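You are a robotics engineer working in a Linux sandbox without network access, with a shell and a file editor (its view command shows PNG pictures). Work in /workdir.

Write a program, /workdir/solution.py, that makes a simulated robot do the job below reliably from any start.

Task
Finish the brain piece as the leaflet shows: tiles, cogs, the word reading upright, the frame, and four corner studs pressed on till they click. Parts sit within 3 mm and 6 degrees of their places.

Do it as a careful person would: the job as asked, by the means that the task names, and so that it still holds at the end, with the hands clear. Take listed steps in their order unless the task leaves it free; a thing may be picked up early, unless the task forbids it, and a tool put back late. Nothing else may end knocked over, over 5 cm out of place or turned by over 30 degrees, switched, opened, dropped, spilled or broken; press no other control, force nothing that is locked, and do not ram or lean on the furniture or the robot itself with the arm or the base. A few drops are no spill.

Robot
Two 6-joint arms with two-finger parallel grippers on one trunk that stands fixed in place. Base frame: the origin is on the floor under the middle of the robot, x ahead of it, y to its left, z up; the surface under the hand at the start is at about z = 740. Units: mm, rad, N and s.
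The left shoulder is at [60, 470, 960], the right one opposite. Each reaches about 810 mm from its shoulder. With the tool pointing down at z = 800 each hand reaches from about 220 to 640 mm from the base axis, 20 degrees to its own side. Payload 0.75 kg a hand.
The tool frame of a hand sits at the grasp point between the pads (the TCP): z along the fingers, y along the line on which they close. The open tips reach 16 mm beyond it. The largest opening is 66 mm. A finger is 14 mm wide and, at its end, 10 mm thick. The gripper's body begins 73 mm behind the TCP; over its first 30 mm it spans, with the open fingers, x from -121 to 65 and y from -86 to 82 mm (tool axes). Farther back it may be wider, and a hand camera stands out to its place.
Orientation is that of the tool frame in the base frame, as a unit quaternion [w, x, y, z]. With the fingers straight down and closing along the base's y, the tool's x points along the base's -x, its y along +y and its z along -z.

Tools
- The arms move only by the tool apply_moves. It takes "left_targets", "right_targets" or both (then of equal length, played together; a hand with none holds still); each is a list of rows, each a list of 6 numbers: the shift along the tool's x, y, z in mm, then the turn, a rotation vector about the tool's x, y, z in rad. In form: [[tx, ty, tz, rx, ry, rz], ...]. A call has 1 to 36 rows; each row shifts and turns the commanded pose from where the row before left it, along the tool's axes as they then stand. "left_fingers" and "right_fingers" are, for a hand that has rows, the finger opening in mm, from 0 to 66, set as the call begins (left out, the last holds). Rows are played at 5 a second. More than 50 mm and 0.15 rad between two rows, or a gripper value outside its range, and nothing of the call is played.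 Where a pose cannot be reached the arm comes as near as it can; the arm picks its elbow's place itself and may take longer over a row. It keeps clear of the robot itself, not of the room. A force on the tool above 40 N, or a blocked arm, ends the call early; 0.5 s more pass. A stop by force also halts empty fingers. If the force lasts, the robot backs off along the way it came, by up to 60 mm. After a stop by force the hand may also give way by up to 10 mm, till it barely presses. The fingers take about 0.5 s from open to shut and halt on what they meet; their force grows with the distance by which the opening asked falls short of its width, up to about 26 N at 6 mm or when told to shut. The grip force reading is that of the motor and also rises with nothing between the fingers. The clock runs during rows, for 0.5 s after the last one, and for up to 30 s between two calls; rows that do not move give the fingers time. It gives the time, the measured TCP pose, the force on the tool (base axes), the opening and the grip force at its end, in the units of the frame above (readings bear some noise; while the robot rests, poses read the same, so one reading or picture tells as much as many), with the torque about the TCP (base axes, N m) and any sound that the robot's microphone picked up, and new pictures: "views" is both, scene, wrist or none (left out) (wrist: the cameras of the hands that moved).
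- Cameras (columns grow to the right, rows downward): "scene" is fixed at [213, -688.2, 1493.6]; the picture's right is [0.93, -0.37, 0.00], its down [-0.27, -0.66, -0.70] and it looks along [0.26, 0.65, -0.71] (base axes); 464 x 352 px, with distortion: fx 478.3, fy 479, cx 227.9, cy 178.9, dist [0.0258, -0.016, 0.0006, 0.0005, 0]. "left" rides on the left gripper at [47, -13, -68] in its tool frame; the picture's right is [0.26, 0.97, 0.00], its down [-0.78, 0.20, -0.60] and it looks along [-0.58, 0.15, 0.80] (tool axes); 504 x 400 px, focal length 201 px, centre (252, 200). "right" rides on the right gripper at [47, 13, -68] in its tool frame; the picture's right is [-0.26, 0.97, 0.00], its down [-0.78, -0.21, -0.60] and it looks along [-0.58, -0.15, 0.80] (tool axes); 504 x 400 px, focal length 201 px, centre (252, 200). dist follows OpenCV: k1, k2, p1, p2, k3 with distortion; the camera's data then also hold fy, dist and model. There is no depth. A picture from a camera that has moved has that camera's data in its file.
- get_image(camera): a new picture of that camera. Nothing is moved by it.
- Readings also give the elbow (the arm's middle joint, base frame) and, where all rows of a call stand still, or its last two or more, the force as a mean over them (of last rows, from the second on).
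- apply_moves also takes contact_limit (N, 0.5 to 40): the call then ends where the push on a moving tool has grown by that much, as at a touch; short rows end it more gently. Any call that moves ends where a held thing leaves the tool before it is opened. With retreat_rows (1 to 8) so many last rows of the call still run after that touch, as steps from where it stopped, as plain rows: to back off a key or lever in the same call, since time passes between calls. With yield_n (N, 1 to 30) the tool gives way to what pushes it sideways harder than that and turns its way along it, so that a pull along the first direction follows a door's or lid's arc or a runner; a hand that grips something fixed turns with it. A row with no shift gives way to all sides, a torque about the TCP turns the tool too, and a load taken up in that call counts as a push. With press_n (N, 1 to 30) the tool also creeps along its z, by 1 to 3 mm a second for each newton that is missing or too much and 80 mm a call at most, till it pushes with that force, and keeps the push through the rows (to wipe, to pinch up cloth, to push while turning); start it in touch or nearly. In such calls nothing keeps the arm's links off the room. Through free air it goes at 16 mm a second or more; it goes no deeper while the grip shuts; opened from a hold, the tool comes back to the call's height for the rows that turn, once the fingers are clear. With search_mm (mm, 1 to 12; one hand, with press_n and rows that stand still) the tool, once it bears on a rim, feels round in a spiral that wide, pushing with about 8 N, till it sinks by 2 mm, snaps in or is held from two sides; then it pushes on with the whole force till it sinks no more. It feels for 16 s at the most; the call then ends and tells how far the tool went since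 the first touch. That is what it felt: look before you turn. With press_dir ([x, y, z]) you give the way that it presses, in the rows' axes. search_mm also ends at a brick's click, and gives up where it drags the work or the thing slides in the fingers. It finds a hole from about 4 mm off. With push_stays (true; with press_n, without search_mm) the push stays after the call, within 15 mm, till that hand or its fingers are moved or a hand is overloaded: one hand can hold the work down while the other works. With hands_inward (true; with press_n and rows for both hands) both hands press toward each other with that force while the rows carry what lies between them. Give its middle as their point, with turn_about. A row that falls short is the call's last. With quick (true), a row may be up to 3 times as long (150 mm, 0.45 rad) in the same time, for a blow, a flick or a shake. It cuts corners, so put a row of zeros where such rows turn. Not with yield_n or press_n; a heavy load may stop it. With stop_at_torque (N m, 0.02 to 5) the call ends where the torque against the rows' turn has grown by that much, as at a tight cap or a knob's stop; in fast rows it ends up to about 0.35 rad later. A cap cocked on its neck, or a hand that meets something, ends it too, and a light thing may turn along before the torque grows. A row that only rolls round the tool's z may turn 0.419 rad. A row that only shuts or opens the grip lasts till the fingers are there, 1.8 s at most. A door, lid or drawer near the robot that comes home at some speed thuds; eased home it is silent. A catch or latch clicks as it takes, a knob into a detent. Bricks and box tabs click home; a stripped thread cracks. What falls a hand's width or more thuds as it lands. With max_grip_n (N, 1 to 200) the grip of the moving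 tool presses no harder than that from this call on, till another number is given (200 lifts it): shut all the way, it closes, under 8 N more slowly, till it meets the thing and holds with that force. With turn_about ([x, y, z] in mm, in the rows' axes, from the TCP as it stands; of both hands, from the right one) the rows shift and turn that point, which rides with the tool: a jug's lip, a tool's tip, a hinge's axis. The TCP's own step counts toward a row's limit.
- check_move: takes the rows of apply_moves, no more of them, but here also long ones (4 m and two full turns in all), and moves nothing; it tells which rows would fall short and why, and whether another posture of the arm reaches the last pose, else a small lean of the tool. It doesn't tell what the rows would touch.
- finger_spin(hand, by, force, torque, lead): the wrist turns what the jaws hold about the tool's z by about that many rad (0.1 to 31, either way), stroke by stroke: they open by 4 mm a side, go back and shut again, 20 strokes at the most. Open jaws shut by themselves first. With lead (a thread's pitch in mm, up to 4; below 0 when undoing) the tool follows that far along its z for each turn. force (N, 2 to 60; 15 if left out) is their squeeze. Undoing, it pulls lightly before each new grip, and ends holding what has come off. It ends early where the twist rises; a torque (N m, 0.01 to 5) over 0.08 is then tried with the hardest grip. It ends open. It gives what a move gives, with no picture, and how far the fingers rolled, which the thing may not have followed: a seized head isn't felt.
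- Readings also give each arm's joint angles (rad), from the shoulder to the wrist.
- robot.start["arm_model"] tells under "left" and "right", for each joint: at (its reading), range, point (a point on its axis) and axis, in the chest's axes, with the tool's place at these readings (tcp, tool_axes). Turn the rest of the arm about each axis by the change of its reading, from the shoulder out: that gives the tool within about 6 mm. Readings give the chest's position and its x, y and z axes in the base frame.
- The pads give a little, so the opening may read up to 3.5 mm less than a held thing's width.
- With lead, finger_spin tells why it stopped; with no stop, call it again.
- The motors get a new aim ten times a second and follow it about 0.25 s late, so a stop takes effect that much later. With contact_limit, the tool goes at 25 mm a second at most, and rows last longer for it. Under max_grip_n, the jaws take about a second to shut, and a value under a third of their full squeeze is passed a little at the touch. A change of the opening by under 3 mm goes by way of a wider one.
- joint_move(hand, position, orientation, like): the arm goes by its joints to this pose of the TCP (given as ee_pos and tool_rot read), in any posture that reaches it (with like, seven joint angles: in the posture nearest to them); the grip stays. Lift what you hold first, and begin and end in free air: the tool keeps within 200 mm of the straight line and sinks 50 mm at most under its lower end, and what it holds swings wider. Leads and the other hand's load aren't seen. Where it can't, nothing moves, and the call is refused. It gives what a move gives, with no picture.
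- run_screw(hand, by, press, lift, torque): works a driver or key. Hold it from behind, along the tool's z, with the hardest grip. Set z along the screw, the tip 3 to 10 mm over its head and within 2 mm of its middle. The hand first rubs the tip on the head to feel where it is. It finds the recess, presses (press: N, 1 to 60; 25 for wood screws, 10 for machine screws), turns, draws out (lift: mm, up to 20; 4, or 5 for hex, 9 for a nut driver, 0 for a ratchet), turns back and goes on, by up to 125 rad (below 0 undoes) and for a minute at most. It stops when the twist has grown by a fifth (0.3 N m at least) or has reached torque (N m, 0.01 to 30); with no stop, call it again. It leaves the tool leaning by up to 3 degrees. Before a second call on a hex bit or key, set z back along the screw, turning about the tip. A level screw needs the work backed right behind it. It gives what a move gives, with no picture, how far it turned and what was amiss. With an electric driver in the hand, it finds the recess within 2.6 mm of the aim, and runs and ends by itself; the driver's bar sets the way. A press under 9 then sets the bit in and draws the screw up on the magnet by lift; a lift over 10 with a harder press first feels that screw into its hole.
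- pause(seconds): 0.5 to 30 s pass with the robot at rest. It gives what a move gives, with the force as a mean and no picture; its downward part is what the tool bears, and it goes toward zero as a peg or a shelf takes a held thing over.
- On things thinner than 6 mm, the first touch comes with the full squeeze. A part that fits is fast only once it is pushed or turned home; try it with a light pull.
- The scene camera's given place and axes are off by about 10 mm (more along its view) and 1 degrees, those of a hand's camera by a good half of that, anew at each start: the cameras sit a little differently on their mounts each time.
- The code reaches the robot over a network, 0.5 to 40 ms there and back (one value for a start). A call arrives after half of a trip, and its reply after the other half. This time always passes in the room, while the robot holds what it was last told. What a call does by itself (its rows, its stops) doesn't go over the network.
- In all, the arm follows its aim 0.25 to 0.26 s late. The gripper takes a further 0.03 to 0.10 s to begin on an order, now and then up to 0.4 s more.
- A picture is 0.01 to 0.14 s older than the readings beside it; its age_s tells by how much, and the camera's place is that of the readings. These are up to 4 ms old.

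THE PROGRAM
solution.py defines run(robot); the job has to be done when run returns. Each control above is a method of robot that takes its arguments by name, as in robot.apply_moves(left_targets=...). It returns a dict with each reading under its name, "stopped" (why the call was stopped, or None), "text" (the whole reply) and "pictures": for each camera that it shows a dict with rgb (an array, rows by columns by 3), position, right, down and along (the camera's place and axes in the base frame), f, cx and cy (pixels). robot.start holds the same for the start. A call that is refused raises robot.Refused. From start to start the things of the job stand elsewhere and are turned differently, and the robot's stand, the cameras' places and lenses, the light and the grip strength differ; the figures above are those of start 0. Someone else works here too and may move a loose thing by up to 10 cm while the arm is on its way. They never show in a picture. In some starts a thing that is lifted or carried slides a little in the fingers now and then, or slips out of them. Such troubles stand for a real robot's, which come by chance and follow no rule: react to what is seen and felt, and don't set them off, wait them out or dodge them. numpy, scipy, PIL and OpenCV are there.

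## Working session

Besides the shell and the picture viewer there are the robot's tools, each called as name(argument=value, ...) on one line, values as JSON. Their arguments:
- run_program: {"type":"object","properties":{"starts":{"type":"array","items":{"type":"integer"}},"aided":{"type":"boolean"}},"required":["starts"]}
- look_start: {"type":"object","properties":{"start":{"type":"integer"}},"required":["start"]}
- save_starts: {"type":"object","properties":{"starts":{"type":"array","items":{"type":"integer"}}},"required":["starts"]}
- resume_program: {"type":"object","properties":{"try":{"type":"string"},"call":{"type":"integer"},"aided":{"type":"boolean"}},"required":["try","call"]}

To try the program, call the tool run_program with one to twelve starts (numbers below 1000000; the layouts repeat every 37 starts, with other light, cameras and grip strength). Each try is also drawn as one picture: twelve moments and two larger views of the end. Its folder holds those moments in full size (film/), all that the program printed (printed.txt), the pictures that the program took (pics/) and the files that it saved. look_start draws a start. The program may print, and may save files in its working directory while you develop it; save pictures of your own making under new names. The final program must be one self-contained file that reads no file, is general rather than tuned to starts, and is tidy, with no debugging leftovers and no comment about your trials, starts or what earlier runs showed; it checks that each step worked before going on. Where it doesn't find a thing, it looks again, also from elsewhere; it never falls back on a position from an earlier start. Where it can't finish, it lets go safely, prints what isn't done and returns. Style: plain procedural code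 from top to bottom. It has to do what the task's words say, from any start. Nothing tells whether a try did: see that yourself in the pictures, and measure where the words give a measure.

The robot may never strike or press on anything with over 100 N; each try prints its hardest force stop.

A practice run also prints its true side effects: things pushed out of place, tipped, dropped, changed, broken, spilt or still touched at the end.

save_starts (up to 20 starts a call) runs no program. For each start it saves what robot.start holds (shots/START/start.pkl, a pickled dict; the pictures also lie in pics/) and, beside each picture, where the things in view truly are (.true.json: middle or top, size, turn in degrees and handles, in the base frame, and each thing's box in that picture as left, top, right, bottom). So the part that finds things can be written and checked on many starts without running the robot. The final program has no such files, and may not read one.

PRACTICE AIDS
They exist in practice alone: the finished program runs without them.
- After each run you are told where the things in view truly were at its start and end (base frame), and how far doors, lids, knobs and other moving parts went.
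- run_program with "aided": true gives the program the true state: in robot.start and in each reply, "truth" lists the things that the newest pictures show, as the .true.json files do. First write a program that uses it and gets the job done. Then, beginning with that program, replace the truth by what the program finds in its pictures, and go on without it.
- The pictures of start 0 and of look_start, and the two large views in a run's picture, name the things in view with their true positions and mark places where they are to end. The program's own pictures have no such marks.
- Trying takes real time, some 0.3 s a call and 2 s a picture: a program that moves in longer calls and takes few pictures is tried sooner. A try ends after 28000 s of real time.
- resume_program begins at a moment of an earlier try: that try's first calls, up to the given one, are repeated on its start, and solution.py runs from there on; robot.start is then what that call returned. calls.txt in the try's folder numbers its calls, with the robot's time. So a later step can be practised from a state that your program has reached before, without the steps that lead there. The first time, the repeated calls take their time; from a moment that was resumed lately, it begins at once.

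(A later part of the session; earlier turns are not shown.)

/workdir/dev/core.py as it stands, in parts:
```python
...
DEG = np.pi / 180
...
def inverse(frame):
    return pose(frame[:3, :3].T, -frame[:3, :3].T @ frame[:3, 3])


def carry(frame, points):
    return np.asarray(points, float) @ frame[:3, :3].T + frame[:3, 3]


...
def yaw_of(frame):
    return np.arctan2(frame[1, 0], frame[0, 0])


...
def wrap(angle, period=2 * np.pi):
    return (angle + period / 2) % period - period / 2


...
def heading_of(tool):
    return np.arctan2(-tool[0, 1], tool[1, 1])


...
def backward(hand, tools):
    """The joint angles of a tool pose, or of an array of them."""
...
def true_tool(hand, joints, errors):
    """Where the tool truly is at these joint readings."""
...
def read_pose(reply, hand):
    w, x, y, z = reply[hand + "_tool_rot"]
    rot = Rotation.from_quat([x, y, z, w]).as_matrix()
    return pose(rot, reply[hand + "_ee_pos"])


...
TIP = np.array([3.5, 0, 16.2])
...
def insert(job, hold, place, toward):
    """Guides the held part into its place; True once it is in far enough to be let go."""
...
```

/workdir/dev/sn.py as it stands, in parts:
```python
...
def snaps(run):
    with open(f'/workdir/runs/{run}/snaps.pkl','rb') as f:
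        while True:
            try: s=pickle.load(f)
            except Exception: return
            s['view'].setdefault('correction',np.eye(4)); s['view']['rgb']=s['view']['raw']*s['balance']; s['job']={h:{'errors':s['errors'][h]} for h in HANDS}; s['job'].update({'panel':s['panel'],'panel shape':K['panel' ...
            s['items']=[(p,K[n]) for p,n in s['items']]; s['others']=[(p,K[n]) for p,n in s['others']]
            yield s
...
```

View /workdir/dev/a.png

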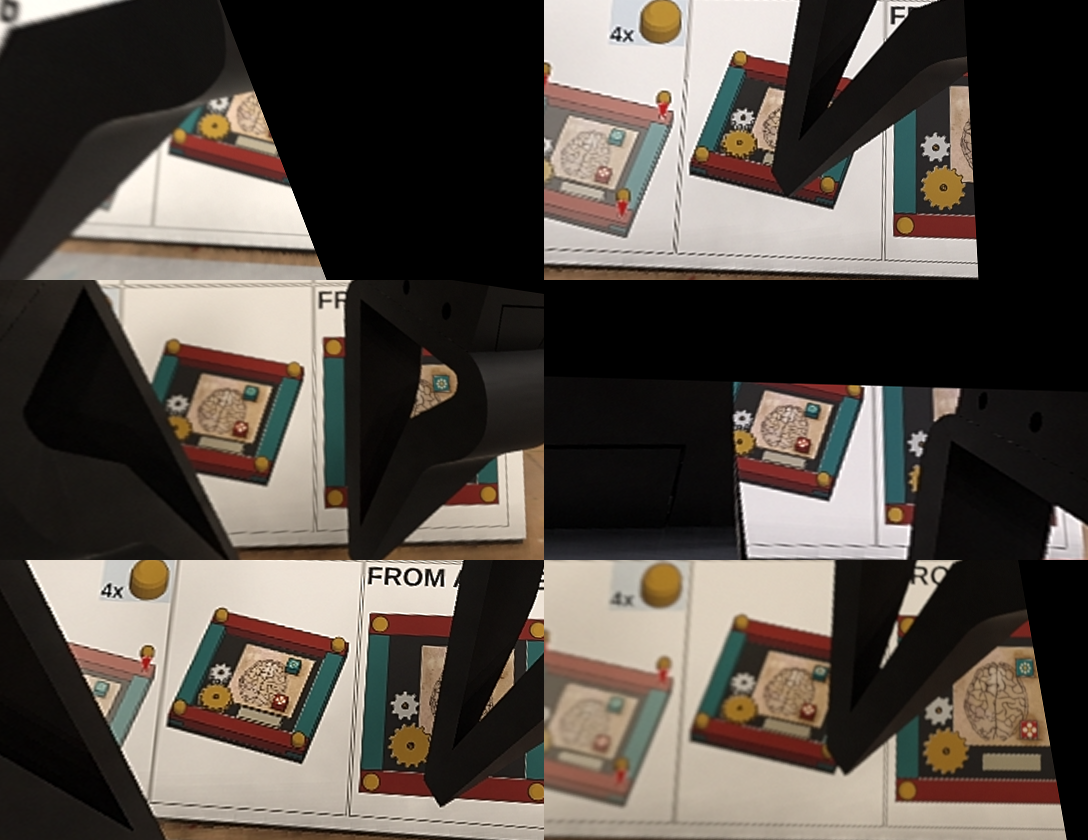

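```bash
cd /workdir; python3 - <<'E'
import cv2, numpy as np
a=cv2.imread('dev/a.png')
z=lambda x,y:cv2.resize(a[y-70:y+70,x-55:x+55],None,fx=5,fy=5,interpolation=cv2.INTER_CUBIC)
cv2.imwrite('dev/b.png',np.hstack([z(940,175),z(410,730)]))
E
cat > dev/cogdrift.py <<'E'
import pickle, sys, glob, numpy as np
def load(p):
    out=[]
    with open(p,'rb') as f:
        while True:
            try: out.append(pickle.load(f))
            except Exception: return out
for d in sorted(sum([glob.glob('runs/%s_start*'%a) for a in sys.argv[1:]],[])):
    L=load(d+'/log.pkl')
    steps={int(l.split()[2]):int(l.split('|')[0]) for l in open(d+'/notes.txt') if ' STEP ' in l}
    out=[]
    for k,n,pitch in ((2,'small cog',40),(3,'large cog',360/14)):
        if k+1 not in steps: continue
        rel=[]
        for name,a,r in L[steps[k+1]-2:]:
            T={t['name']:t for t in (r.get('truth') or [])}
            if n in T and 'mounted brain panel' in T:
                rel.append((T[n]['yaw']-T['mounted brain panel']['yaw']+180)%360-180)
        rel=np.unwrap(rel,period=360)
        out.append('%s first %d last %d range %d phase %.0f'%(n,rel[0],rel[-1],np.ptp(rel),(rel[-1]+pitch/2)%pitch-pitch/2))
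    print(d[5:],' | '.join(out))
E
python3 dev/cogdrift.py 026; grep -n "cog" runs/026_start52/notes.txt | head; grep -n "ROUND" src/*.py | cut -c1-190
```

```text
026_start33 small cog first 173 last 173 range 1 phase 13 | large cog first -45 last -45 range 1 phase 6
026_start34 small cog first 2 last -9 range 11 phase -9 | large cog first -55 last -59 range 5 phase -8
026_start42 small cog first 109 last 104 range 5 phase -16 | large cog first -42 last -41 range 1 phase 10
026_start50 small cog first 128 last 119 range 10 phase -1 | large cog first 56 last 54 range 3 phase 3
026_start51 small cog first -174 last -174 range 0 phase -14 | large cog first 163 last 163 range 0 phase 9
026_start52 small cog first 78 last 71 range 8 phase -9 | large cog first -98 last -102 range 4 phase 1
026_start53 small cog first 58 last 62 range 6 phase -18 | large cog first -116 last -118 range 2 phase 11
026_start54 small cog first -120 last -120 range 2 phase 0 | large cog first -148 last -148 range 0 phase 6
026_start55 small cog first -80 last -76 range 4 phase 4 | large cog first 21 last 22 range 1 phase -4
026_start56 small cog first 57 last 56 range 1 phase 16 | large cog first 174 last 174 range 0 phase -6
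026_start57 small cog first 104 last 104 range 0 phase -16 | large cog first 80 last 80 range 0 phase 3
026_start58 small cog first 109 last 109 range 1 phase -11 | large cog first 73 last 73 range 0 phase -4
4:28|84|109 SURVEY True [504.01   4.77] -89.49999032559641 [('teal bar', '0.88', 470, 292), ('teal bar', '0.87', 524, 448), ('red bar', '0.82', 614, -240), ('red bar', '0.77', 672, -240), ('word', '0.93', 734, -318), ('large cog', '0.94', 568, 222), ('small cog', '0.81', 380, -252), ('stud', '0.86', 386, -138), ('stud', '0.81', 444, -254), ('stud', '0.71', 642, 102), ('stud', '0.66', 628, -76), ('red tile', '0.67', 548, -184), ('teal tile', '0.68', 348, 4)]
89:94|185|235 STEP 2 small cog
91:96|190|242   inspect small cog True 0.91 [ 381.85 -252.14  750.05] tilt 18 yaw 7 False
147:137|250|333 STEP 3 large cog
149:139|255|340   inspect large cog True 0.81 [569.34 221.26 750.64] tilt 0 yaw -2 False
src/30_shapes.py:9:ROUND = 24
src/35_parts.py:80:        "small cog": (cog_shape(9, 12.6, 16.1), (32, 32, 9), LIGHT, ROUND, 1.8, 13.0, None),
src/35_parts.py:81:        "large cog": (cog_shape(14, 20.6, 24.1), (48, 48, 9), GOLD, ROUND, 1.8, 13.0, None),
src/35_parts.py:85:        "stud": (stud_shape(), (19, 19, 15.5), GOLD, ROUND, 4.5, POST_Z - 18, hole_mark())}
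src/65_recognise.py:90:    if kind["mark"] and kind["turns"] != ROUND:
src/65_recognise.py:92:    if kind["turns"] == ROUND and abs(fit["pose"][2, 2]) < 0.5:
src/70_plan.py:96:    upright, on_end, is_round = rest[2, 2] > 0.5, abs(rest[2, 2]) > 0.5, kind["turns"] == ROUND
src/70_plan.py:98:    turns, count = kind["turns"] if upright else 1, ROUND if is_round and on_end else 4
src/70_plan.py:100:    skews = np.array([0] if count == ROUND or not rough else [-30, -15, 0, 15, 30]) * DEG
src/70_plan.py:104:        width = kind["size"][0] if count == ROUND else abs(closing) @ extent
src/75_hand.py:115:    if kind["turns"] == ROUND:
src/75_hand.py:254:    return goal @ level(0, 0, 0, turn if kind["turns"] == ROUND else turn - wrap(turn, 2 * np.pi / kind["turns"]))
src/75_hand.py:259:    base = kind["corners"] * ([1, 1, 0] if kind["turns"] != ROUND else [0.2, 0.2, 0])
src/90_main.py:3:MOST_ROUNDS = 20
src/90_main.py:72:    for _ in range(MOST_ROUNDS):
```

View /workdir/dev/b.png

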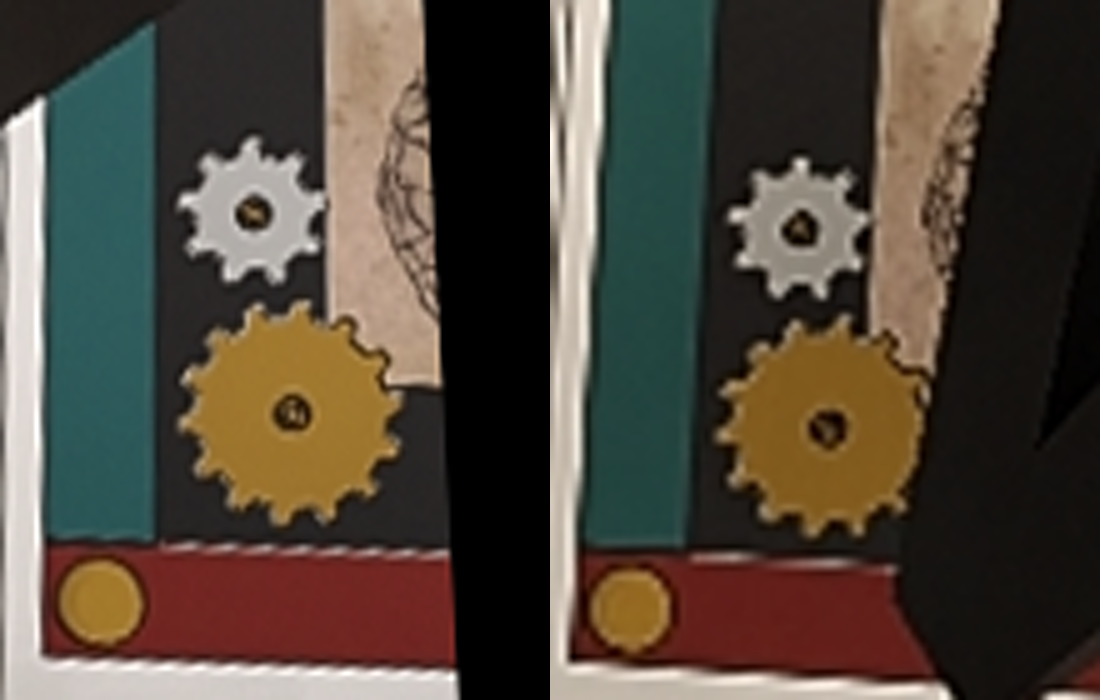

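```bash
cd /workdir; cat > dev/cogdrift2.py <<'E'
import pickle, sys, glob, numpy as np
def load(p):
    out=[]
    with open(p,'rb') as f:
        while True:
            try: out.append(pickle.load(f))
            except Exception: return out
for d in sorted(sum([glob.glob('runs/%s_start*'%a) for a in sys.argv[1:]],[])):
    L=load(d+'/log.pkl')
    steps={int(l.split()[2]):int(l.split('|')[0]) for l in open(d+'/notes.txt') if ' STEP ' in l}
    out=[]
    for k,n,pitch in ((2,'small cog',40),(3,'large cog',360/14)):
        if k+1 not in steps: continue
        last=None; ev=[]
        for i,(name,a,r) in list(enumerate(L))[steps[k+1]-2:]:
            T={t['name']:t for t in (r.get('truth') or [])}
            if n in T and 'mounted brain panel' in T:
                y=(T[n]['yaw']-T['mounted brain panel']['yaw'])
                if last is not None and abs((y-last+180)%360-180)>=2:
                    st=max(s for s,c in steps.items() if c<=i)
                    ev.append('s%d@%d:%+d'%(st,i+1,(y-last+180)%360-180))
                last=y
        out.append('%s %s'%(n[:5],' '.join(ev)))
    print(d[5:],' | '.join(out))
E
python3 dev/cogdrift2.py 026 020; sed -n 1,122p src/30_shapes.py | grep -v '#DBG' | sed -n 1,122p
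```

```text
020_start27 small s5@303:+6 | large s5@303:+4
020_start29 small  | large 
020_start33 small  | large 
020_start34 
020_start36 small  | large 
020_start37 small s5@443:-7 | large 
020_start38 small  | large 
020_start40 small  | large 
020_start42 small s5@294:-5 | large s5@294:-2
020_start46 small  | large 
020_start49 small  | large 
020_start65 small  | large 
026_start33 small  | large 
026_start34 small s5@269:-11 | large s5@269:-4
026_start42 small s5@287:-5 | large 
026_start50 small s5@251:-10 | large s5@251:-2
026_start51 small  | large 
026_start52 small s5@293:-7 | large s5@293:-4
026_start53 small s5@274:+5 | large 
026_start54 small  | large 
026_start55 small s5@282:+3 | large 
026_start56 small  | large 
026_start57 small  | large 
026_start58 small  | large 
# ---------------------------------------------------------------- shapes

TABLE_Z, BOARD_Z, PANEL_Z = 740.0, 746.0, 756.0
PAPER_Z, POCKET_Z, SLOT_Z, COLLAR_Z, POST_Z, POST_AT = 4.5, -3.1, -5.3, 5.0, 25.2, 88.0
POCKETS = {"red tile": (40.4, -24.0), "teal tile": (37.3, 42.2)}
AXLES = {"small cog": (-55.0, -4.0), "large cog": (-47.0, -47.0)}
SLOT = (22.0, -58.0)
CORNERS = [(u * POST_AT, v * POST_AT) for u in (-1, 1) for v in (-1, 1)]
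ROUND = 24
EDGE_FIELDS = ("point", "along", "face", "other", "tint", "sharp")
# What an edge looks like from its inside: any change, lighter, darker or of a colour.
ANY, LIGHT, DARK, RED, TEAL, GOLD, GRAY = range(7)


def box_corners(low, high):
    return np.array([[x, y, z] for x in (low[0], high[0]) for y in (low[1], high[1]) for z in (low[2], high[2])],
                    float)


def ring(centre, radius, z, count, start=0.0):
    angles = start + np.arange(count) * 2 * np.pi / count
    return np.c_[centre[0] + radius * np.cos(angles), centre[1] + radius * np.sin(angles), np.full(count, float(z))]


def rectangle(centre, half_u, half_v, z):
    return np.array([[centre[0] + u * half_u, centre[1] + v * half_v, z]
                     for u, v in ((-1, -1), (1, -1), (1, 1), (-1, 1))], float)


def turned(centre, profile, count=24):
    """The corners of a body of revolution with the given (radius, z) rings."""
    return np.vstack([ring(centre, radius, z, count) for radius, z in profile])


def solid(corners):
    """A convex body as the planes that bound it."""
    return np.unique(np.round(ConvexHull(corners).equations, 4), axis=0)


def moved_solid(frame, planes):
    normals = planes[:, :3] @ frame[:3, :3].T
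    return np.c_[normals, planes[:, 3] - normals @ frame[:3, 3]]


def edge(start, end, face, other, tint, spacing):
    """Samples of the edge between two faces; the first face lies on its left."""
    length = np.linalg.norm(end - start)
    count = max(1, int(round(length / spacing)) - 1)
    points = start + (np.arange(1, count + 1) / (count + 1))[:, None] * (end - start)
    sharp = not 0.7 < face @ other < 0.9999
    return [(point, (end - start) / length, face, other, tint, sharp) for point in points]


def outline(corners, tint, spacing=2.0, face=UP):
    """Samples of a flat outline, listed anticlockwise."""
    return [sample for start, end in zip(corners, np.roll(corners, -1, 0))
            for sample in edge(start, end, face, face, tint, spacing)]


def body_edges(corners, tint, spacing=2.0):
    """Samples of all edges of a convex body."""
    hull, samples = ConvexHull(corners), []
    for index, (triangle, neighbours) in enumerate(zip(hull.simplices, hull.neighbors)):
        for apex, neighbour in enumerate(neighbours):
            face, other = hull.equations[index, :3], hull.equations[neighbour, :3]
            if neighbour > index and face @ other < 0.9999:
                start, end = corners[np.delete(triangle, apex)]
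                if np.cross(end - start, corners[triangle[apex]] - start) @ face < 0:
                    start, end = end, start
                samples += edge(start, end, face, other, tint, spacing)
    return samples


def shape(samples, bodies):
    out = {name: np.array(column) for name, column in zip(EDGE_FIELDS, zip(*samples))}
    out["solids"] = [solid(corners) for corners in bodies]
    out["corners"] = np.vstack(bodies)
    return out


def panel_shape():
    plate = box_corners((-100, -100, -8.6), (100, 100, 0))
    paper = box_corners((-39.3, -40.8, 0), (62.85, 64.8, PAPER_Z))
    samples = [sample[:5] + (False,) for sample in body_edges(plate, DARK, 5)]
    samples += outline(rectangle((11.77, 12.0), 51.08, 52.77, PAPER_Z), LIGHT, 3)
    samples += outline(rectangle(SLOT, 30.8, 8.85, 0), DARK, 4)
    bodies = [plate, paper]
    for centre in POCKETS.values():
        samples += outline(rectangle(centre, 9.3, 9.3, PAPER_Z), DARK, 3)
    for centre in AXLES.values():
        samples += outline(ring(centre, 6.9, COLLAR_Z, 18), GOLD)
        bodies.append(turned(centre, [(3, 0), (3, 17)], 8))
    for centre in CORNERS:
        post = turned(centre, [(3.9, 0), (3.9, POST_Z)], 20)
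        samples += [sample for sample in body_edges(post, ANY) if sample[0][2] > 2]
        bodies.append(turned(centre, [(3.8, 0), (3.8, POST_Z)], 10))
    return shape(samples, bodies)


def finger_corners(width, side):
    """A finger's tapering end and its root, in the tool frame."""
    end = [[8.55, 0, 16.5], [-1.6, 0, 16], [-27, 6.4, -60], [22, 6.4, -60], [24, 35.5, -60], [-27, 35.5, -60]]
    root = box_corners((-27, 10, -70), (24, 60, -21))
    return [(np.array(corners) + [0, width / 2, 0]) * [1, side, 1] for corners in (end, root)]


def finger_solids(width):
    return [solid(corners) for side in (-1, 1) for corners in finger_corners(width, side)]


def finger_shape(width):
    """The outline of both fingers as their camera sees it."""
    line = np.array([[14.75, 14.47, -15], [8.55, 0.15, 16.5], [-1.58, -0.1, 15.97], [-20.24, 4.74, -40]])
    samples = []
    for side in (-1, 1):
        corners = ((line + [0, width / 2, 0]) * [1, side, 1])[::side]
        face = unit(np.array([0.6, 0, -0.8]))
        for start, end in zip(corners, corners[1:]):
            samples += edge(start, end, face, face, DARK, np.linalg.norm(end - start) / 12)
    return dict(shape(samples, [box_corners((0, 0, 0), (1, 1, 1))]), solids=[])
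```

```bash
cd /workdir; cat src/65_recognise.py | grep -v '#DBG'; grep -n "snap(" src/*.py | cut -c1-150; cat > dev/cog3.py <<'E'
import pickle, sys, glob, numpy as np
sys.path.insert(0,'dev')
from core import *
def load(p):
    out=[]
    with open(p,'rb') as f:
        while True:
            try: out.append(pickle.load(f))
            except Exception: return out
for d in sorted(sum([glob.glob('runs/%s_start*'%a) for a in sys.argv[1:]],[])):
    L=load(d+'/log.pkl'); S=load(d+'/snaps.pkl')
    for n,pitch in (('small cog',40),('large cog',360/14)):
        ev=[]; lastc=None
        for s in S:
            for p,m in s['items']:
                if m==n and s['call']!=lastc:
                    r=L[s['call']-1][2]
                    T={t['name']:t for t in (r.get('truth') or [])}
                    if n in T:
                        lastc=s['call']
                        h=s['view']['hand']
                        ev.append('%s %.0f/%.0f(%.0f)'%(s['tag'][:4],wrap(yaw_of(p)/DEG-T[n]['yaw']-pitch/4,pitch),wrap(T[n]['yaw']-heading_of(read_pose(r,h))/DEG+pitch/4,pitch),r[h+'_width']))
        print(d[9:],n[:5],' '.join(ev)[:230])
E
python3 dev/cog3.py 026
```

```text
# ---------------------------------------------------------------- telling how a part lies

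LEAST_MATCH = 0.48
CUBE_TURNS = np.round(Rotation.create_group("O").as_matrix())


def about_middle(kind, rot):
    """The pose, in a part's frame, that turns it about its middle."""
    middle = UP * kind["size"][2] / 2
    return pose(rot, middle - rot @ middle)


def ways_to_lie(thing):
    """Groups of like turns in which a spotted part may rest."""
    name, yaw = thing["kind"]["name"], yaw_of(thing["pose"])
    if name == "stud":
        return [[np.eye(3)], [rot_x(np.pi)], [rot_z(turn * DEG) @ rot_x(np.pi / 2) for turn in range(0, 360, 15)]]
    if "bar" in name:
        return [[rot_z(yaw + turn * DEG) @ rot_x(roll * DEG) for turn in (-3, 0, 3) for roll in rolls]
                for rolls in ((0,), (90, 180, 270))]
    if name == "word":
        return [[rot_z(yaw + turn * DEG) for turn in range(-15, 16, 5)]]
    return [[rot_z(turn * DEG) for turn in (range(0, 90, 10) if "tile" in name else range(0, 40, 7))]]


def gap_under(job, kind, frame):
    corners = carry(frame, kind["corners"])
    return (corners[:, 2] - ground_at(job, *corners[:, :2].T)).min()


def likely_poses(job, thing, rots, tilts):
    """Poses on the ground about where a part was spotted, in each turn and tilted by each rotation vector."""
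    kind, middle = thing["kind"], middle_of(thing)
    rots = [cv2.Rodrigues(tilt)[0] @ rot for rot, tilt in product(rots, tilts)]
    frames = [pose(rot, middle - rot @ UP * kind["size"][2] / 2) for rot in rots]
    return [shift(0, 0, -gap_under(job, kind, frame)) @ frame for frame in frames]


def credit(job, kind, fit, sights):
    """A fit's match, less if it isn't upright or is sunk in the ground.

    A stud's outline says little, so its hole and its footing count too.
    """
    match, gap = fit["match"] - 0.08 * (fit["pose"][2, 2] < 0.7), gap_under(job, kind, fit["pose"])
    if kind["name"] != "stud":
        return match - 0.04 * max(-gap - 2, 0) * (slope_under(job, dict(fit, kind=kind)) == 0).all()
    hole = mark_match(kind, fit["pose"], sights)
    return match + (0 if hole is None else 0.4 * (hole - 0.15)) - 0.04 * max(abs(gap) - 2, 0)


def marked_side(kind, frame, sights):
    """Of the poses in which a block's outline looks the same, that which best fits the mark seen or not seen."""
    best = (-np.inf, frame)
    for rot in CUBE_TURNS:
        if abs(abs(rot) @ kind["size"] - kind["size"]).max() < 2:
            other = frame @ about_middle(kind, rot)
            score = mark_match(kind, other, sights)
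            if score is None:
                score = 0.25 if other[2, 2] < -0.5 else 0.3
            best = max(best, (score, other), key=lambda pair: pair[0])
    return best[1]


def slope_under(job, thing):
    """The axis about which a step in the ground may tilt a part; zero on flat ground."""
    corners = carry(thing["pose"], thing["kind"]["corners"])[:, :2]
    away = corners - corners.mean(0)
    ground = ground_at(job, *(corners + 4 * unit(away)).T)
    uphill = np.linalg.lstsq(away, ground - ground.mean(), rcond=None)[0]
    return unit(np.array([uphill[1], -uphill[0], 0])) * (np.ptp(ground) > 0)


def recognise(job, thing, views):
    """Measures a spotted part's pose in close views; False if they don't show it."""
    kind, sights, ways = thing["kind"], [sight_of(job, view, built(job)) for view in views], ways_to_lie(thing)
    stiffness = held_to([4, 4, 3] + [(1.5 if kind["name"] == "stud" else 4) * DEG] * 3)
    fits = [locate(kind, likely_poses(job, thing, rots, [np.zeros(3)]), shift_grid(12, 1.5), sights, stiffness, 6)
            for rots in ways]
    fit = flat = max(fits, key=lambda fit: credit(job, kind, fit, sights))
    thing["pose"] = fit["pose"] if fit["match"] > LEAST_MATCH else thing["pose"]
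    axis, most = slope_under(job, thing), min(35 * DEG, 10 / kind["size"][0] + 2 * DEG)
    if axis.any() or fit["match"] < LEAST_MATCH + 0.1:
        tilts = np.outer([0.3, 0.55, 0.7, 0.85, 1], axis * most) if axis.any() else ring((0, 0), most * 0.6, 0, 6)
        other = locate(kind, likely_poses(job, thing, ways[0], tilts), shift_grid(10, 1.5, (-3, 0, 3)), sights, stiffness, 6)
        if credit(job, kind, other, sights) > credit(job, kind, flat, sights) + (0.01 if axis.any() else 0.08):
            fit = other
    thing["pose"], thing["match"] = fit["pose"], fit["match"]
    if kind["mark"] and kind["turns"] != ROUND:
        thing["pose"] = marked_side(kind, fit["pose"], sights)
    if kind["turns"] == ROUND and abs(fit["pose"][2, 2]) < 0.5:
        thing["pose"] = fit["pose"] @ level(0, 0, 0, np.arctan2(fit["pose"][2, 1], fit["pose"][2, 0]))
    uneven, rest = slope_under(job, thing).any(), resting_frame(thing)
    resting = thing["pose"] @ rest
    if tilt_of(resting) < 8 * DEG and (not uneven or kind["name"] == "stud") and fit is flat:
        thing["pose"] = level(*resting[:3, 3], yaw_of(resting)) @ inverse(rest)
    thing["askew"] = kind["name"] == "stud" and fit is not flat and not thing.get("laid")
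    return fit["match"] > LEAST_MATCH


src/75_hand.py:83:    for view in views: snap(job, "inspect", view, [(thing["pose"], thing["kind"])])  #DBG
src/75_hand.py:94:    snap(job, "hover", view, [(fit["pose"], thing["kind"])], built(job))  #DBG
src/75_hand.py:127:    snap(job, "held", view, [(view_tool(job, view) @ fit["pose"], kind)], built(job))  #DBG
src/75_hand.py:231:    snap(job, "panel", views[-1], [(fit["pose"], job["panel shape"])], others)  #DBG
src/75_hand.py:409:    for view in views: snap(job, "check", view, [(thing["pose"], kind)], built(job))  #DBG
start33 small insp 1/-1(66) hove 1/-5(66) hove 1/-5(42) held 2/-6(30) held 2/-7(30) held 1/-6(30) held 1/-7(30) held 2/-7(30) chec 1/-16(66)
start33 large insp 1/4(66) hove 1/7(66) hove 1/7(58) held 1/5(44) held 1/5(44) held 1/5(44) held 1/4(44) held 1/4(44) held 0/5(44) chec 0/4(66)
start34 small insp 3/5(66) hove 3/2(66) hove 3/2(42) held 4/1(29) held 3/1(29) held 3/1(29) held 3/1(29) chec 2/-5(66)
start34 large insp 2/-3(66) hove 1/-6(66) hove 2/-6(58) held 1/-5(46) held 1/-6(46) held 2/-6(46) held 2/-6(46) held 2/-6(46) chec 1/-6(66)
start42 small insp 2/-9(66) hove 2/-5(66) hove 1/-5(42) held 1/-5(30) held 1/-5(30) held 1/-5(30) held 1/-5(30) chec 2/-0(66)
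start42 large insp 2/2(66) hove 2/9(66) hove 2/9(58) held 0/10(45) held 1/9(45) held 1/9(45) held 1/8(45) chec 1/6(66)
start50 small insp 2/-19(66) hove 2/-16(66) hove 2/-16(42) held 2/-15(30) held -15/5(30) held -14/5(30) held -14/5(30) chec 2/-1(66)
start50 large insp 1/7(66) hove 1/4(66) hove 1/4(58) held 0/4(46) held 0/5(46) held 0/5(46) held 0/5(46) chec 1/3(66)
start51 small insp 2/-4(66) hove 2/7(66) hove 2/7(42) held 2/4(29) held 1/5(29) held 1/5(29) held 1/5(29) chec 1/19(66)
start51 large insp 0/-2(66) hove -0/-2(66) hove -0/-2(58) held -0/-1(45) held 0/-1(44) held -0/-0(44) held -0/-1(44) held -0/-0(44) held -0/-1(44) chec -0/-12(66)
start52 small insp 4/9(66) hove 4/-4(66) hove 4/-3(42) held 4/-3(29) held 2/-2(29) held 2/-2(29) held 2/-2(29) held 2/-2(29) held 2/-2(29) chec 2/1(66)
start52 large insp 1/-2(66) hove 1/4(66) hove 1/4(58) held 2/3(46) held 1/3(46) held 1/3(46) held 1/3(46) chec 1/-6(66)
start53 small insp 1/13(66) hove 1/3(66) hove 1/3(42) held 3/3(30) held 2/2(30) held 2/2(30) held 1/5(29) chec 1/-19(66)
start53 large insp 1/-0(66) hove 1/8(66) hove 1/8(58) held 1/8(45) held -9/-10(45) held -9/-10(45) held -9/-10(45) chec 1/-7(66)
start54 small insp 2/15(66) hove 2/5(66) hove 2/5(42) held 2/6(29) held 1/6(29) held 2/6(29) held 2/6(29) held 1/6(29) chec 1/12(66)
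start54 large insp 2/9(66) hove 2/5(66) hove 2/5(58) held 1/6(46) held 1/5(46) held 1/5(46) held 1/5(46) held 0/5(46) chec 1/5(66)
start55 small insp 1/16(66) hove 1/9(66) hove 2/9(42) held 2/9(30) held 3/7(30) held 2/8(29) held 2/8(29) chec 1/-4(66)
start55 large insp 1/-10(66) hove 1/-7(66) hove 1/-7(58) held 1/-7(46) held 2/-8(46) held 2/-8(46) held 1/-7(46) held 1/-7(46) held 2/-7(46) chec 1/-6(66)
start56 small insp 4/-7(66) hove 4/10(66) hove 5/11(42) held -1/15(30) held -3/15(30) held -2/14(30) held -1/14(30) held 1/15(30) held 1/15(30) chec 2/12(66)
start56 large insp 1/-6(66) hove 1/-8(66) hove 1/-8(58) held 1/-9(46) held 0/-8(46) held 1/-9(46) held 1/-9(46) held 2/-9(46) chec 1/11(66)
start57 small insp 1/11(66) hove 1/4(66) hove 1/4(42) held 2/4(29) held 2/4(29) held 2/4(29) held 2/4(29) held 2/5(29) chec 2/-6(66)
start57 large insp 1/9(66) hove 1/4(66) hove 1/4(58) held 1/4(45) held 1/3(45) held 1/2(45) held 1/1(45) held 1/0(45) chec 1/-0(66)
start58 small insp 1/8(66) hove 1/11(66) hove 1/11(42) held 1/11(29) held 1/11(29) held 1/10(29) held 1/11(29) chec 1/-9(66)
start58 large insp 0/-5(66) hove 1/-8(66) hove 1/-8(58) held 1/-8(45) held 2/-8(45) held 2/-8(45) held 1/-8(45) held -0/-7(45) chec -0/10(66)
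```

```bash
cd /workdir; cat > dev/cog4.py <<'E'
import pickle, sys, glob, numpy as np
sys.path.insert(0,'dev')
from core import *
def load(p):
    out=[]
    with open(p,'rb') as f:
        while True:
            try: out.append(pickle.load(f))
            except Exception: return out
np.set_printoptions(suppress=True,precision=1,linewidth=200)
for d in sorted(sum([glob.glob('runs/%s_start*'%a) for a in sys.argv[1:]],[])):
    L=load(d+'/log.pkl'); S=load(d+'/snaps.pkl')
    steps={int(l.split()[2]):int(l.split('|')[0]) for l in open(d+'/notes.txt') if ' STEP ' in l}
    if 6 not in steps: continue
    s=[s for s in S if s['tag']=='held' and steps[5]<s['call']<=steps[6]][-1]
    h=s['view']['hand']; e=s['errors'][h]
    r=L[s['call']-1][2]
    tool=inverse(s['panel'])@true_tool(h,backward(h,read_pose(r,h)),e)
    w=r[h+'_width']
    op=[a[h+'_fingers'] for n,a,_ in L[s['call']:steps[6]] if h+'_fingers' in a][0]
    tips=carry(tool,[TIP+[0,sd*op/2,0] for sd in(-1,1)])
    ys=[]
    for i in range(steps[5],steps[6]):
        T={t['name']:t for t in (L[i][2].get('truth') or [])}
        if 'small cog' in T and 'mounted brain panel' in T: ys.append((i+1-s['call'],int(T['small cog']['yaw']-T['mounted brain panel']['yaw'])))
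    print(d[5:],h,'w %.1f op %.0f'%(w,op),'tips',tips[np.argmax(tips[:,0])],'z',tool[:3,2].round(2)*10,ys[-4:])
E
python3 dev/cog4.py 026 020
```

```text
Traceback (most recent call last):
  File "/workdir/dev/cog4.py", line 12, in <module>
    L=load(d+'/log.pkl'); S=load(d+'/snaps.pkl')
                            ~~~~^^^^^^^^^^^^^^^^
  File "/workdir/dev/cog4.py", line 6, in load
    with open(p,'rb') as f:
         ~~~~^^^^^^^^
FileNotFoundError: [Errno 2] No such file or directory: 'runs/020_start27/snaps.pkl'
```

```bash
cd /workdir; python3 dev/cog4.py 026
```

```text
026_start33 left w 22.7 op 29 tips [-71.7  45.8   6.4] z [ -0.1   0.1 -10. ] [(2, 173), (3, 173), (4, 173), (5, 173)]
026_start34 left w 23.1 op 29 tips [-73.3 -27.9   5.9] z [ -0.   -0.2 -10. ] [(2, -9), (3, -9), (4, -9), (5, -9)]
026_start42 left w 22.8 op 29 tips [-73.  -25.6   7.2] z [ -0.    0.7 -10. ] [(2, 104), (3, 104), (4, 104), (5, 104)]
026_start50 left w 23.2 op 29 tips [-73.  -26.3   6. ] z [  0.1   0.8 -10. ] [(2, 119), (3, 119), (4, 119), (5, 119)]
026_start51 left w 22.8 op 29 tips [-72.2  44.9   6.1] z [ -0.   -0.8 -10. ] [(2, 186), (3, 186), (4, 186), (5, 186)]
026_start52 left w 23.0 op 29 tips [-72.9 -27.6   7.2] z [ -0.1  -0.2 -10. ] [(2, 71), (3, 71), (4, 71), (5, 71)]
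026_start53 left w 22.8 op 29 tips [-73.7 -26.5   9.2] z [ 0.1  1.5 -9.9] [(2, 62), (3, 62), (4, 62), (5, 62)]
026_start54 left w 23.2 op 29 tips [-72.4  44.7   4.7] z [ -0.   -0.4 -10. ] [(2, 240), (3, 240), (4, 240), (5, 240)]
026_start55 left w 22.8 op 29 tips [-73.5 -25.7   7.4] z [ 0.3  1.6 -9.9] [(2, -77), (3, -76), (4, -76), (5, -76)]
026_start56 left w 23.1 op 29 tips [-73.9 -25.8   8.6] z [ 0.5  1.6 -9.9] [(2, 56), (3, 56), (4, 56), (5, 56)]
026_start57 left w 22.9 op 29 tips [-73.3  44.9   5.7] z [ -0.3   0.1 -10. ] [(2, 104), (3, 104), (4, 104), (5, 104)]
026_start58 left w 22.8 op 29 tips [-73.   44.6   5.4] z [ -0.1  -0.2 -10. ] [(2, 108), (3, 108), (4, 108), (5, 108)]
```

```bash
cd /workdir; cp -r src dev/src_v5; cat dev/p1.py; sed -n '/^def built/,/^def /p;/^def shift_panel/,/^def /p' src/*.py; sed -n '/^def locate/,/^def /p' src/40_fit.py; sed -n '/^def measure_held/,/^def /p;/^def measure_seat/,/^def /p' src/75_hand.py; grep -n '"turns"' src/*.py | cut -c1-140
```

```text
import sys,pickle,time; sys.path.insert(0,'dev'); from core import *
np.set_printoptions(suppress=True,linewidth=200,precision=1)
T=pickle.load(open('dev/truth0.pkl','rb'))
NAME={'red flower tile':'red tile','teal flower tile':'teal tile','small cog':'small cog','large cog':'large cog','word block':'word','teal frame bar':'teal bar','red frame bar':'red bar','corner stud':'stud'}
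K=part_kinds(); PS=panel_shape()
def mk(S):
    p=[t for t in T[S] if 'panel' in t['name']][0]; b=[t for t in T[S] if 'board' in t['name']][0]
    SL=float(__import__('os').environ.get('SL',0)); p=dict(p,centre=np.add(p['centre'],[SL,0,0]))
    job={'kinds':K,'panel shape':PS,'panel':level(*p['centre'][:2],756,p['yaw']*DEG),'placed':[],'loose':[],'setbacks':0,'chance':np.random.default_rng(0)}
    B=level(*b['centre'][:2],740,(b['yaw']+90)*DEG); job['board']=B,shape([], [box_corners((-160, -390, -5), (160, 390, 6))])
    stand = [[x, y, z] for y in (-212.0, 212.0) for x, z in ((-5, 0), (-5, 6), (128, 268), (200, 268), (200, 0))]
    job['leaflet']=B@shift(176,0,0),shape([],[np.array(stand)])
    for t in T[S]:
        if t['name'] in NAME:
            k=K[NAME[t['name']]]; c=np.array(t['centre'],float); R=rot_z(t['yaw']*DEG)
            if t['tilt']>60: R=R@rot_x(t['tilt']*DEG)
            elif t['tilt']>2: c[2]=746+k['size'][2]/2
            else: c[2]=t['foot_top_z'][0]+k['size'][2]/2
            job['loose'].append({'kind':k,'pose':pose(R,c)@shift(0,0,-k['size'][2]/2)})
    return job
for S in map(int,sys.argv[1:]) if __name__=='__main__' else []:
    job=mk(S); line=[]; t0=time.time()
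    for name,g in STEPS:
        goal=job['panel']@g
        th=min((t for t in job['loose'] if t['kind']['name']==name),key=lambda t:np.linalg.norm(t['pose'][:2,3]-goal[:2,3])); s=''
        for n in range(6):
            pl=plan_move(job,th,g)
            if not pl: s+='FAIL%s'%th['pose'][:2,3]; break
            tool=th['pose']@pl['grasp']; s+='%s%d'%(pl['hand'][0],round(np.degrees(np.arctan2(-tool[2,0],-tool[2,2]))))+'R'*pl['rough']+('T%d'%round(tilt_of(pl['place'])/DEG))*bool(tilt_of(pl['place'])>0.01)+('!%d'%max(wrist_reach(pl['hand'],tool),wrist_reach(pl['hand'],pl['put'])))*bool(max(wrist_reach(pl['hand'],tool),wrist_reach(pl['hand'],pl['put']))>585)+'g'*(pl['gap']<3)
            th['pose']=pl['put']@inverse(pl['grasp'])
            if pl['final']: break
            r=resting_frame(th); f=th['pose']@r; th['pose']=level(*f[:2,3],ground_at(job,*f[:2,3])+(abs(r[:3,:3]).T@th['kind']['size'])[2]/2,yaw_of(f))@inverse(r); s+='>(%d,%d)'%tuple(f[:2,3])
        job['loose']=[t for t in job['loose'] if t is not th]; th['pose']=goal; job['placed'].append(th); line.append(s)
    print(S,' '.join(line),'%.0fs'%(time.time()-t0),flush=True)
def built(job):
    """The panel and what is already on it, each as a pose and a shape."""
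    return [(job["panel"], job["panel shape"])] + [(thing["pose"], thing["kind"]) for thing in job["placed"]]


def shift_panel(job, frame):
def shift_panel(job, frame):
    """Notes that the panel has slid to this pose, with all that is on it."""
    frame = level(*frame[:2, 3], PANEL_Z, yaw_of(frame))
    for thing in job["placed"]:
        thing["pose"] = frame @ inverse(job["panel"]) @ thing["pose"]
    job["panel"] = frame


def middle_of(thing):
def locate(model, frames, shifts, sights, stiffness, tries=3):
    """The best fit of a shape, begun from the likeliest of many turns and shifts."""
    smooth = [cv2.GaussianBlur(sight[0]["rgb"], (0, 0), 1.0) for sight in sights]
    gradients = [[cv2.Sobel(picture, -1, *axis, scale=1 / 8) for axis in ((1, 0), (0, 1))] for picture in smooth]
    starts = []
    for frame in frames:
        votes, counts = zip(*(edge_votes(model, frame, shifts, *pair) for pair in zip(sights, gradients)))
        votes = sum(votes) / (sum(counts) + 5)
        starts.append((votes.max(), shift(*shifts[np.argmax(votes)]) @ frame))
    fits = [fit_shape(model, frame, sights, frame, stiffness, (4, 3, 3, 2, 2))
            for _, frame in sorted(starts, key=lambda start: -start[0])[:tries]]
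    return max(fits, key=lambda fit: fit["match"])


def shift_grid(reach, step, heights=(0,)):
def measure_held(job, hold, view):
    """Fits the pose of the held part in the tool frame, where it may have slid; False if it isn't seen there."""
    kind, before = hold["kind"], hold["pose"]
    _, camera, blocks, margin = sight_of(job, view, built(job), 0.7)
    sights = [(view, inverse(view_tool(job, view)) @ camera, blocks, margin)]
    to_tool = frame_shift_matrix(shift(*-TIP) @ before)
    stiffness = to_tool.T @ held_to([1.0, 0.4, 0.6, 0.6 * DEG, 1.0 * DEG, 0.6 * DEG]) @ to_tool
    if kind["turns"] == ROUND:
        stiffness[5, :] /= 6
        stiffness[:, 5] /= 6
    fit = fit_shape(kind, before, sights, before, stiffness, (6, 4, 3, 2, 2))
    if fit["match"] < max(hold.get("match", 0) - 0.15, 0.45):
        swings = np.arange(-4, 5) * min(2.5 / kind["size"][0], 4 * DEG)
        frames = [pose(rot_y(swing), TIP) @ shift(*-TIP) @ before for swing in swings]
        shifts = np.array(list(product(np.arange(-8, 8.1), [0], np.arange(-6, 8.1))))
        slid = locate(kind, frames, shifts, sights, stiffness * 0.3)
        note("  slid? %.2f -> %.2f" % (fit["match"], slid["match"]))  #DBG
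        fit = slid if slid["match"] > fit["match"] + 0.12 else fit
    note("  held %.2f n %d w %.1f" % (fit["match"], fit["count"], view["width"]), untwist(fit["pose"] @ inverse(before))[3:] / DEG, fit["pose"][:3, 3] - before[:3, 3])  #DBG
    snap(job, "held", view, [(view_tool(job, view) @ fit["pose"], kind)], built(job))  #DBG
    if fit["match"] > 0.35:
        hold.update(pose=fit["pose"], match=fit["match"])
    return fit["match"] > 0.35


def let_go(job, hand, opening):
def measure_seat(job, thing, goal, views):
    """Measures a part on the panel, in views that are placed by the panel itself; True if it is seated."""
    kind = thing["kind"]
    for view in views:
        fit = track_panel(job, view, job["panel"], 2, (5, 4, 3, 2, 2), built(job)[1:] + [(goal, kind)])
        if fit["match"] > 0.55:
            view["correction"] = job["panel"] @ inverse(fit["pose"])
    sights = [sight_of(job, view, built(job)) for view in views]
    snug, slack = held_to([0.7, 0.7, 0.4, 0.3 * DEG, 0.3 * DEG, 3 * DEG]), held_to([2, 2, 3, 4 * DEG, 4 * DEG, 6 * DEG])
    starts = [(goal, snug), (thing["pose"], slack)] + [(raised(goal, height), slack) for height in (0, 4, 8)]
    turns = [level(0, 0, 0, turn * DEG) for turn in ((0, 13, 26) if "cog" in kind["name"] else (0,))]
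    fits = [fit_shape(kind, start @ turn, sights, start @ turn, stiffness, (5, 4, 3, 2, 2))
            for (start, stiffness), turn in product(starts, turns)]
    offs = [inverse(nearest_turn(kind, goal, fit["pose"])) @ fit["pose"] for fit in fits]
    seated = [lift_of(kind, off, np.eye(4)) < SEATED and np.linalg.norm(off[:2, 3]) < 2.5 for off in offs]
    best = np.argmax([fit["match"] + 0.04 * good for fit, good in zip(fits, seated)])
    thing.update(pose=fits[best]["pose"], measured=fits[best]["match"] > (0.45 if seated[best] else 0.65))
    note("  check %.2f n %d" % (fits[best]["match"], fits[best]["count"]), seated[best], "lift %.1f" % lift_of(kind, offs[best], np.eye(4)), untwist(offs[best]) * [1, 1, 1, 57, 57, 57], np.array([fit["match"] for fit in fits]))  #DBG
    for view in views: snap(job, "check", view, [(thing["pose"], kind)], built(job))  #DBG
    return seated[best] and fits[best]["match"] > 0.55


def check_seat(job, thing, place):
src/65_recognise.py:90:    if kind["mark"] and kind["turns"] != ROUND:
src/65_recognise.py:92:    if kind["turns"] == ROUND and abs(fit["pose"][2, 2]) < 0.5:
src/70_plan.py:96:    upright, on_end, is_round = rest[2, 2] > 0.5, abs(rest[2, 2]) > 0.5, kind["turns"] == ROUND
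src/70_plan.py:98:    turns, count = kind["turns"] if upright else 1, ROUND if is_round and on_end else 4
src/70_plan.py:164:    spots = spots[np.arctan2(spots[:, 1, 0], spots[:, 0, 0]) % (2 * np.pi) < 2 * np.pi / kind["turns"] - 0.01]
src/75_hand.py:115:    if kind["turns"] == ROUND:
src/75_hand.py:254:    return goal @ level(0, 0, 0, turn if kind["turns"] == ROUND else turn - wrap(turn, 2 * np.pi / kind["turns"]))
src/75_hand.py:259:    base = kind["corners"] * ([1, 1, 0] if kind["turns"] != ROUND else [0.2, 0.2, 0])
```

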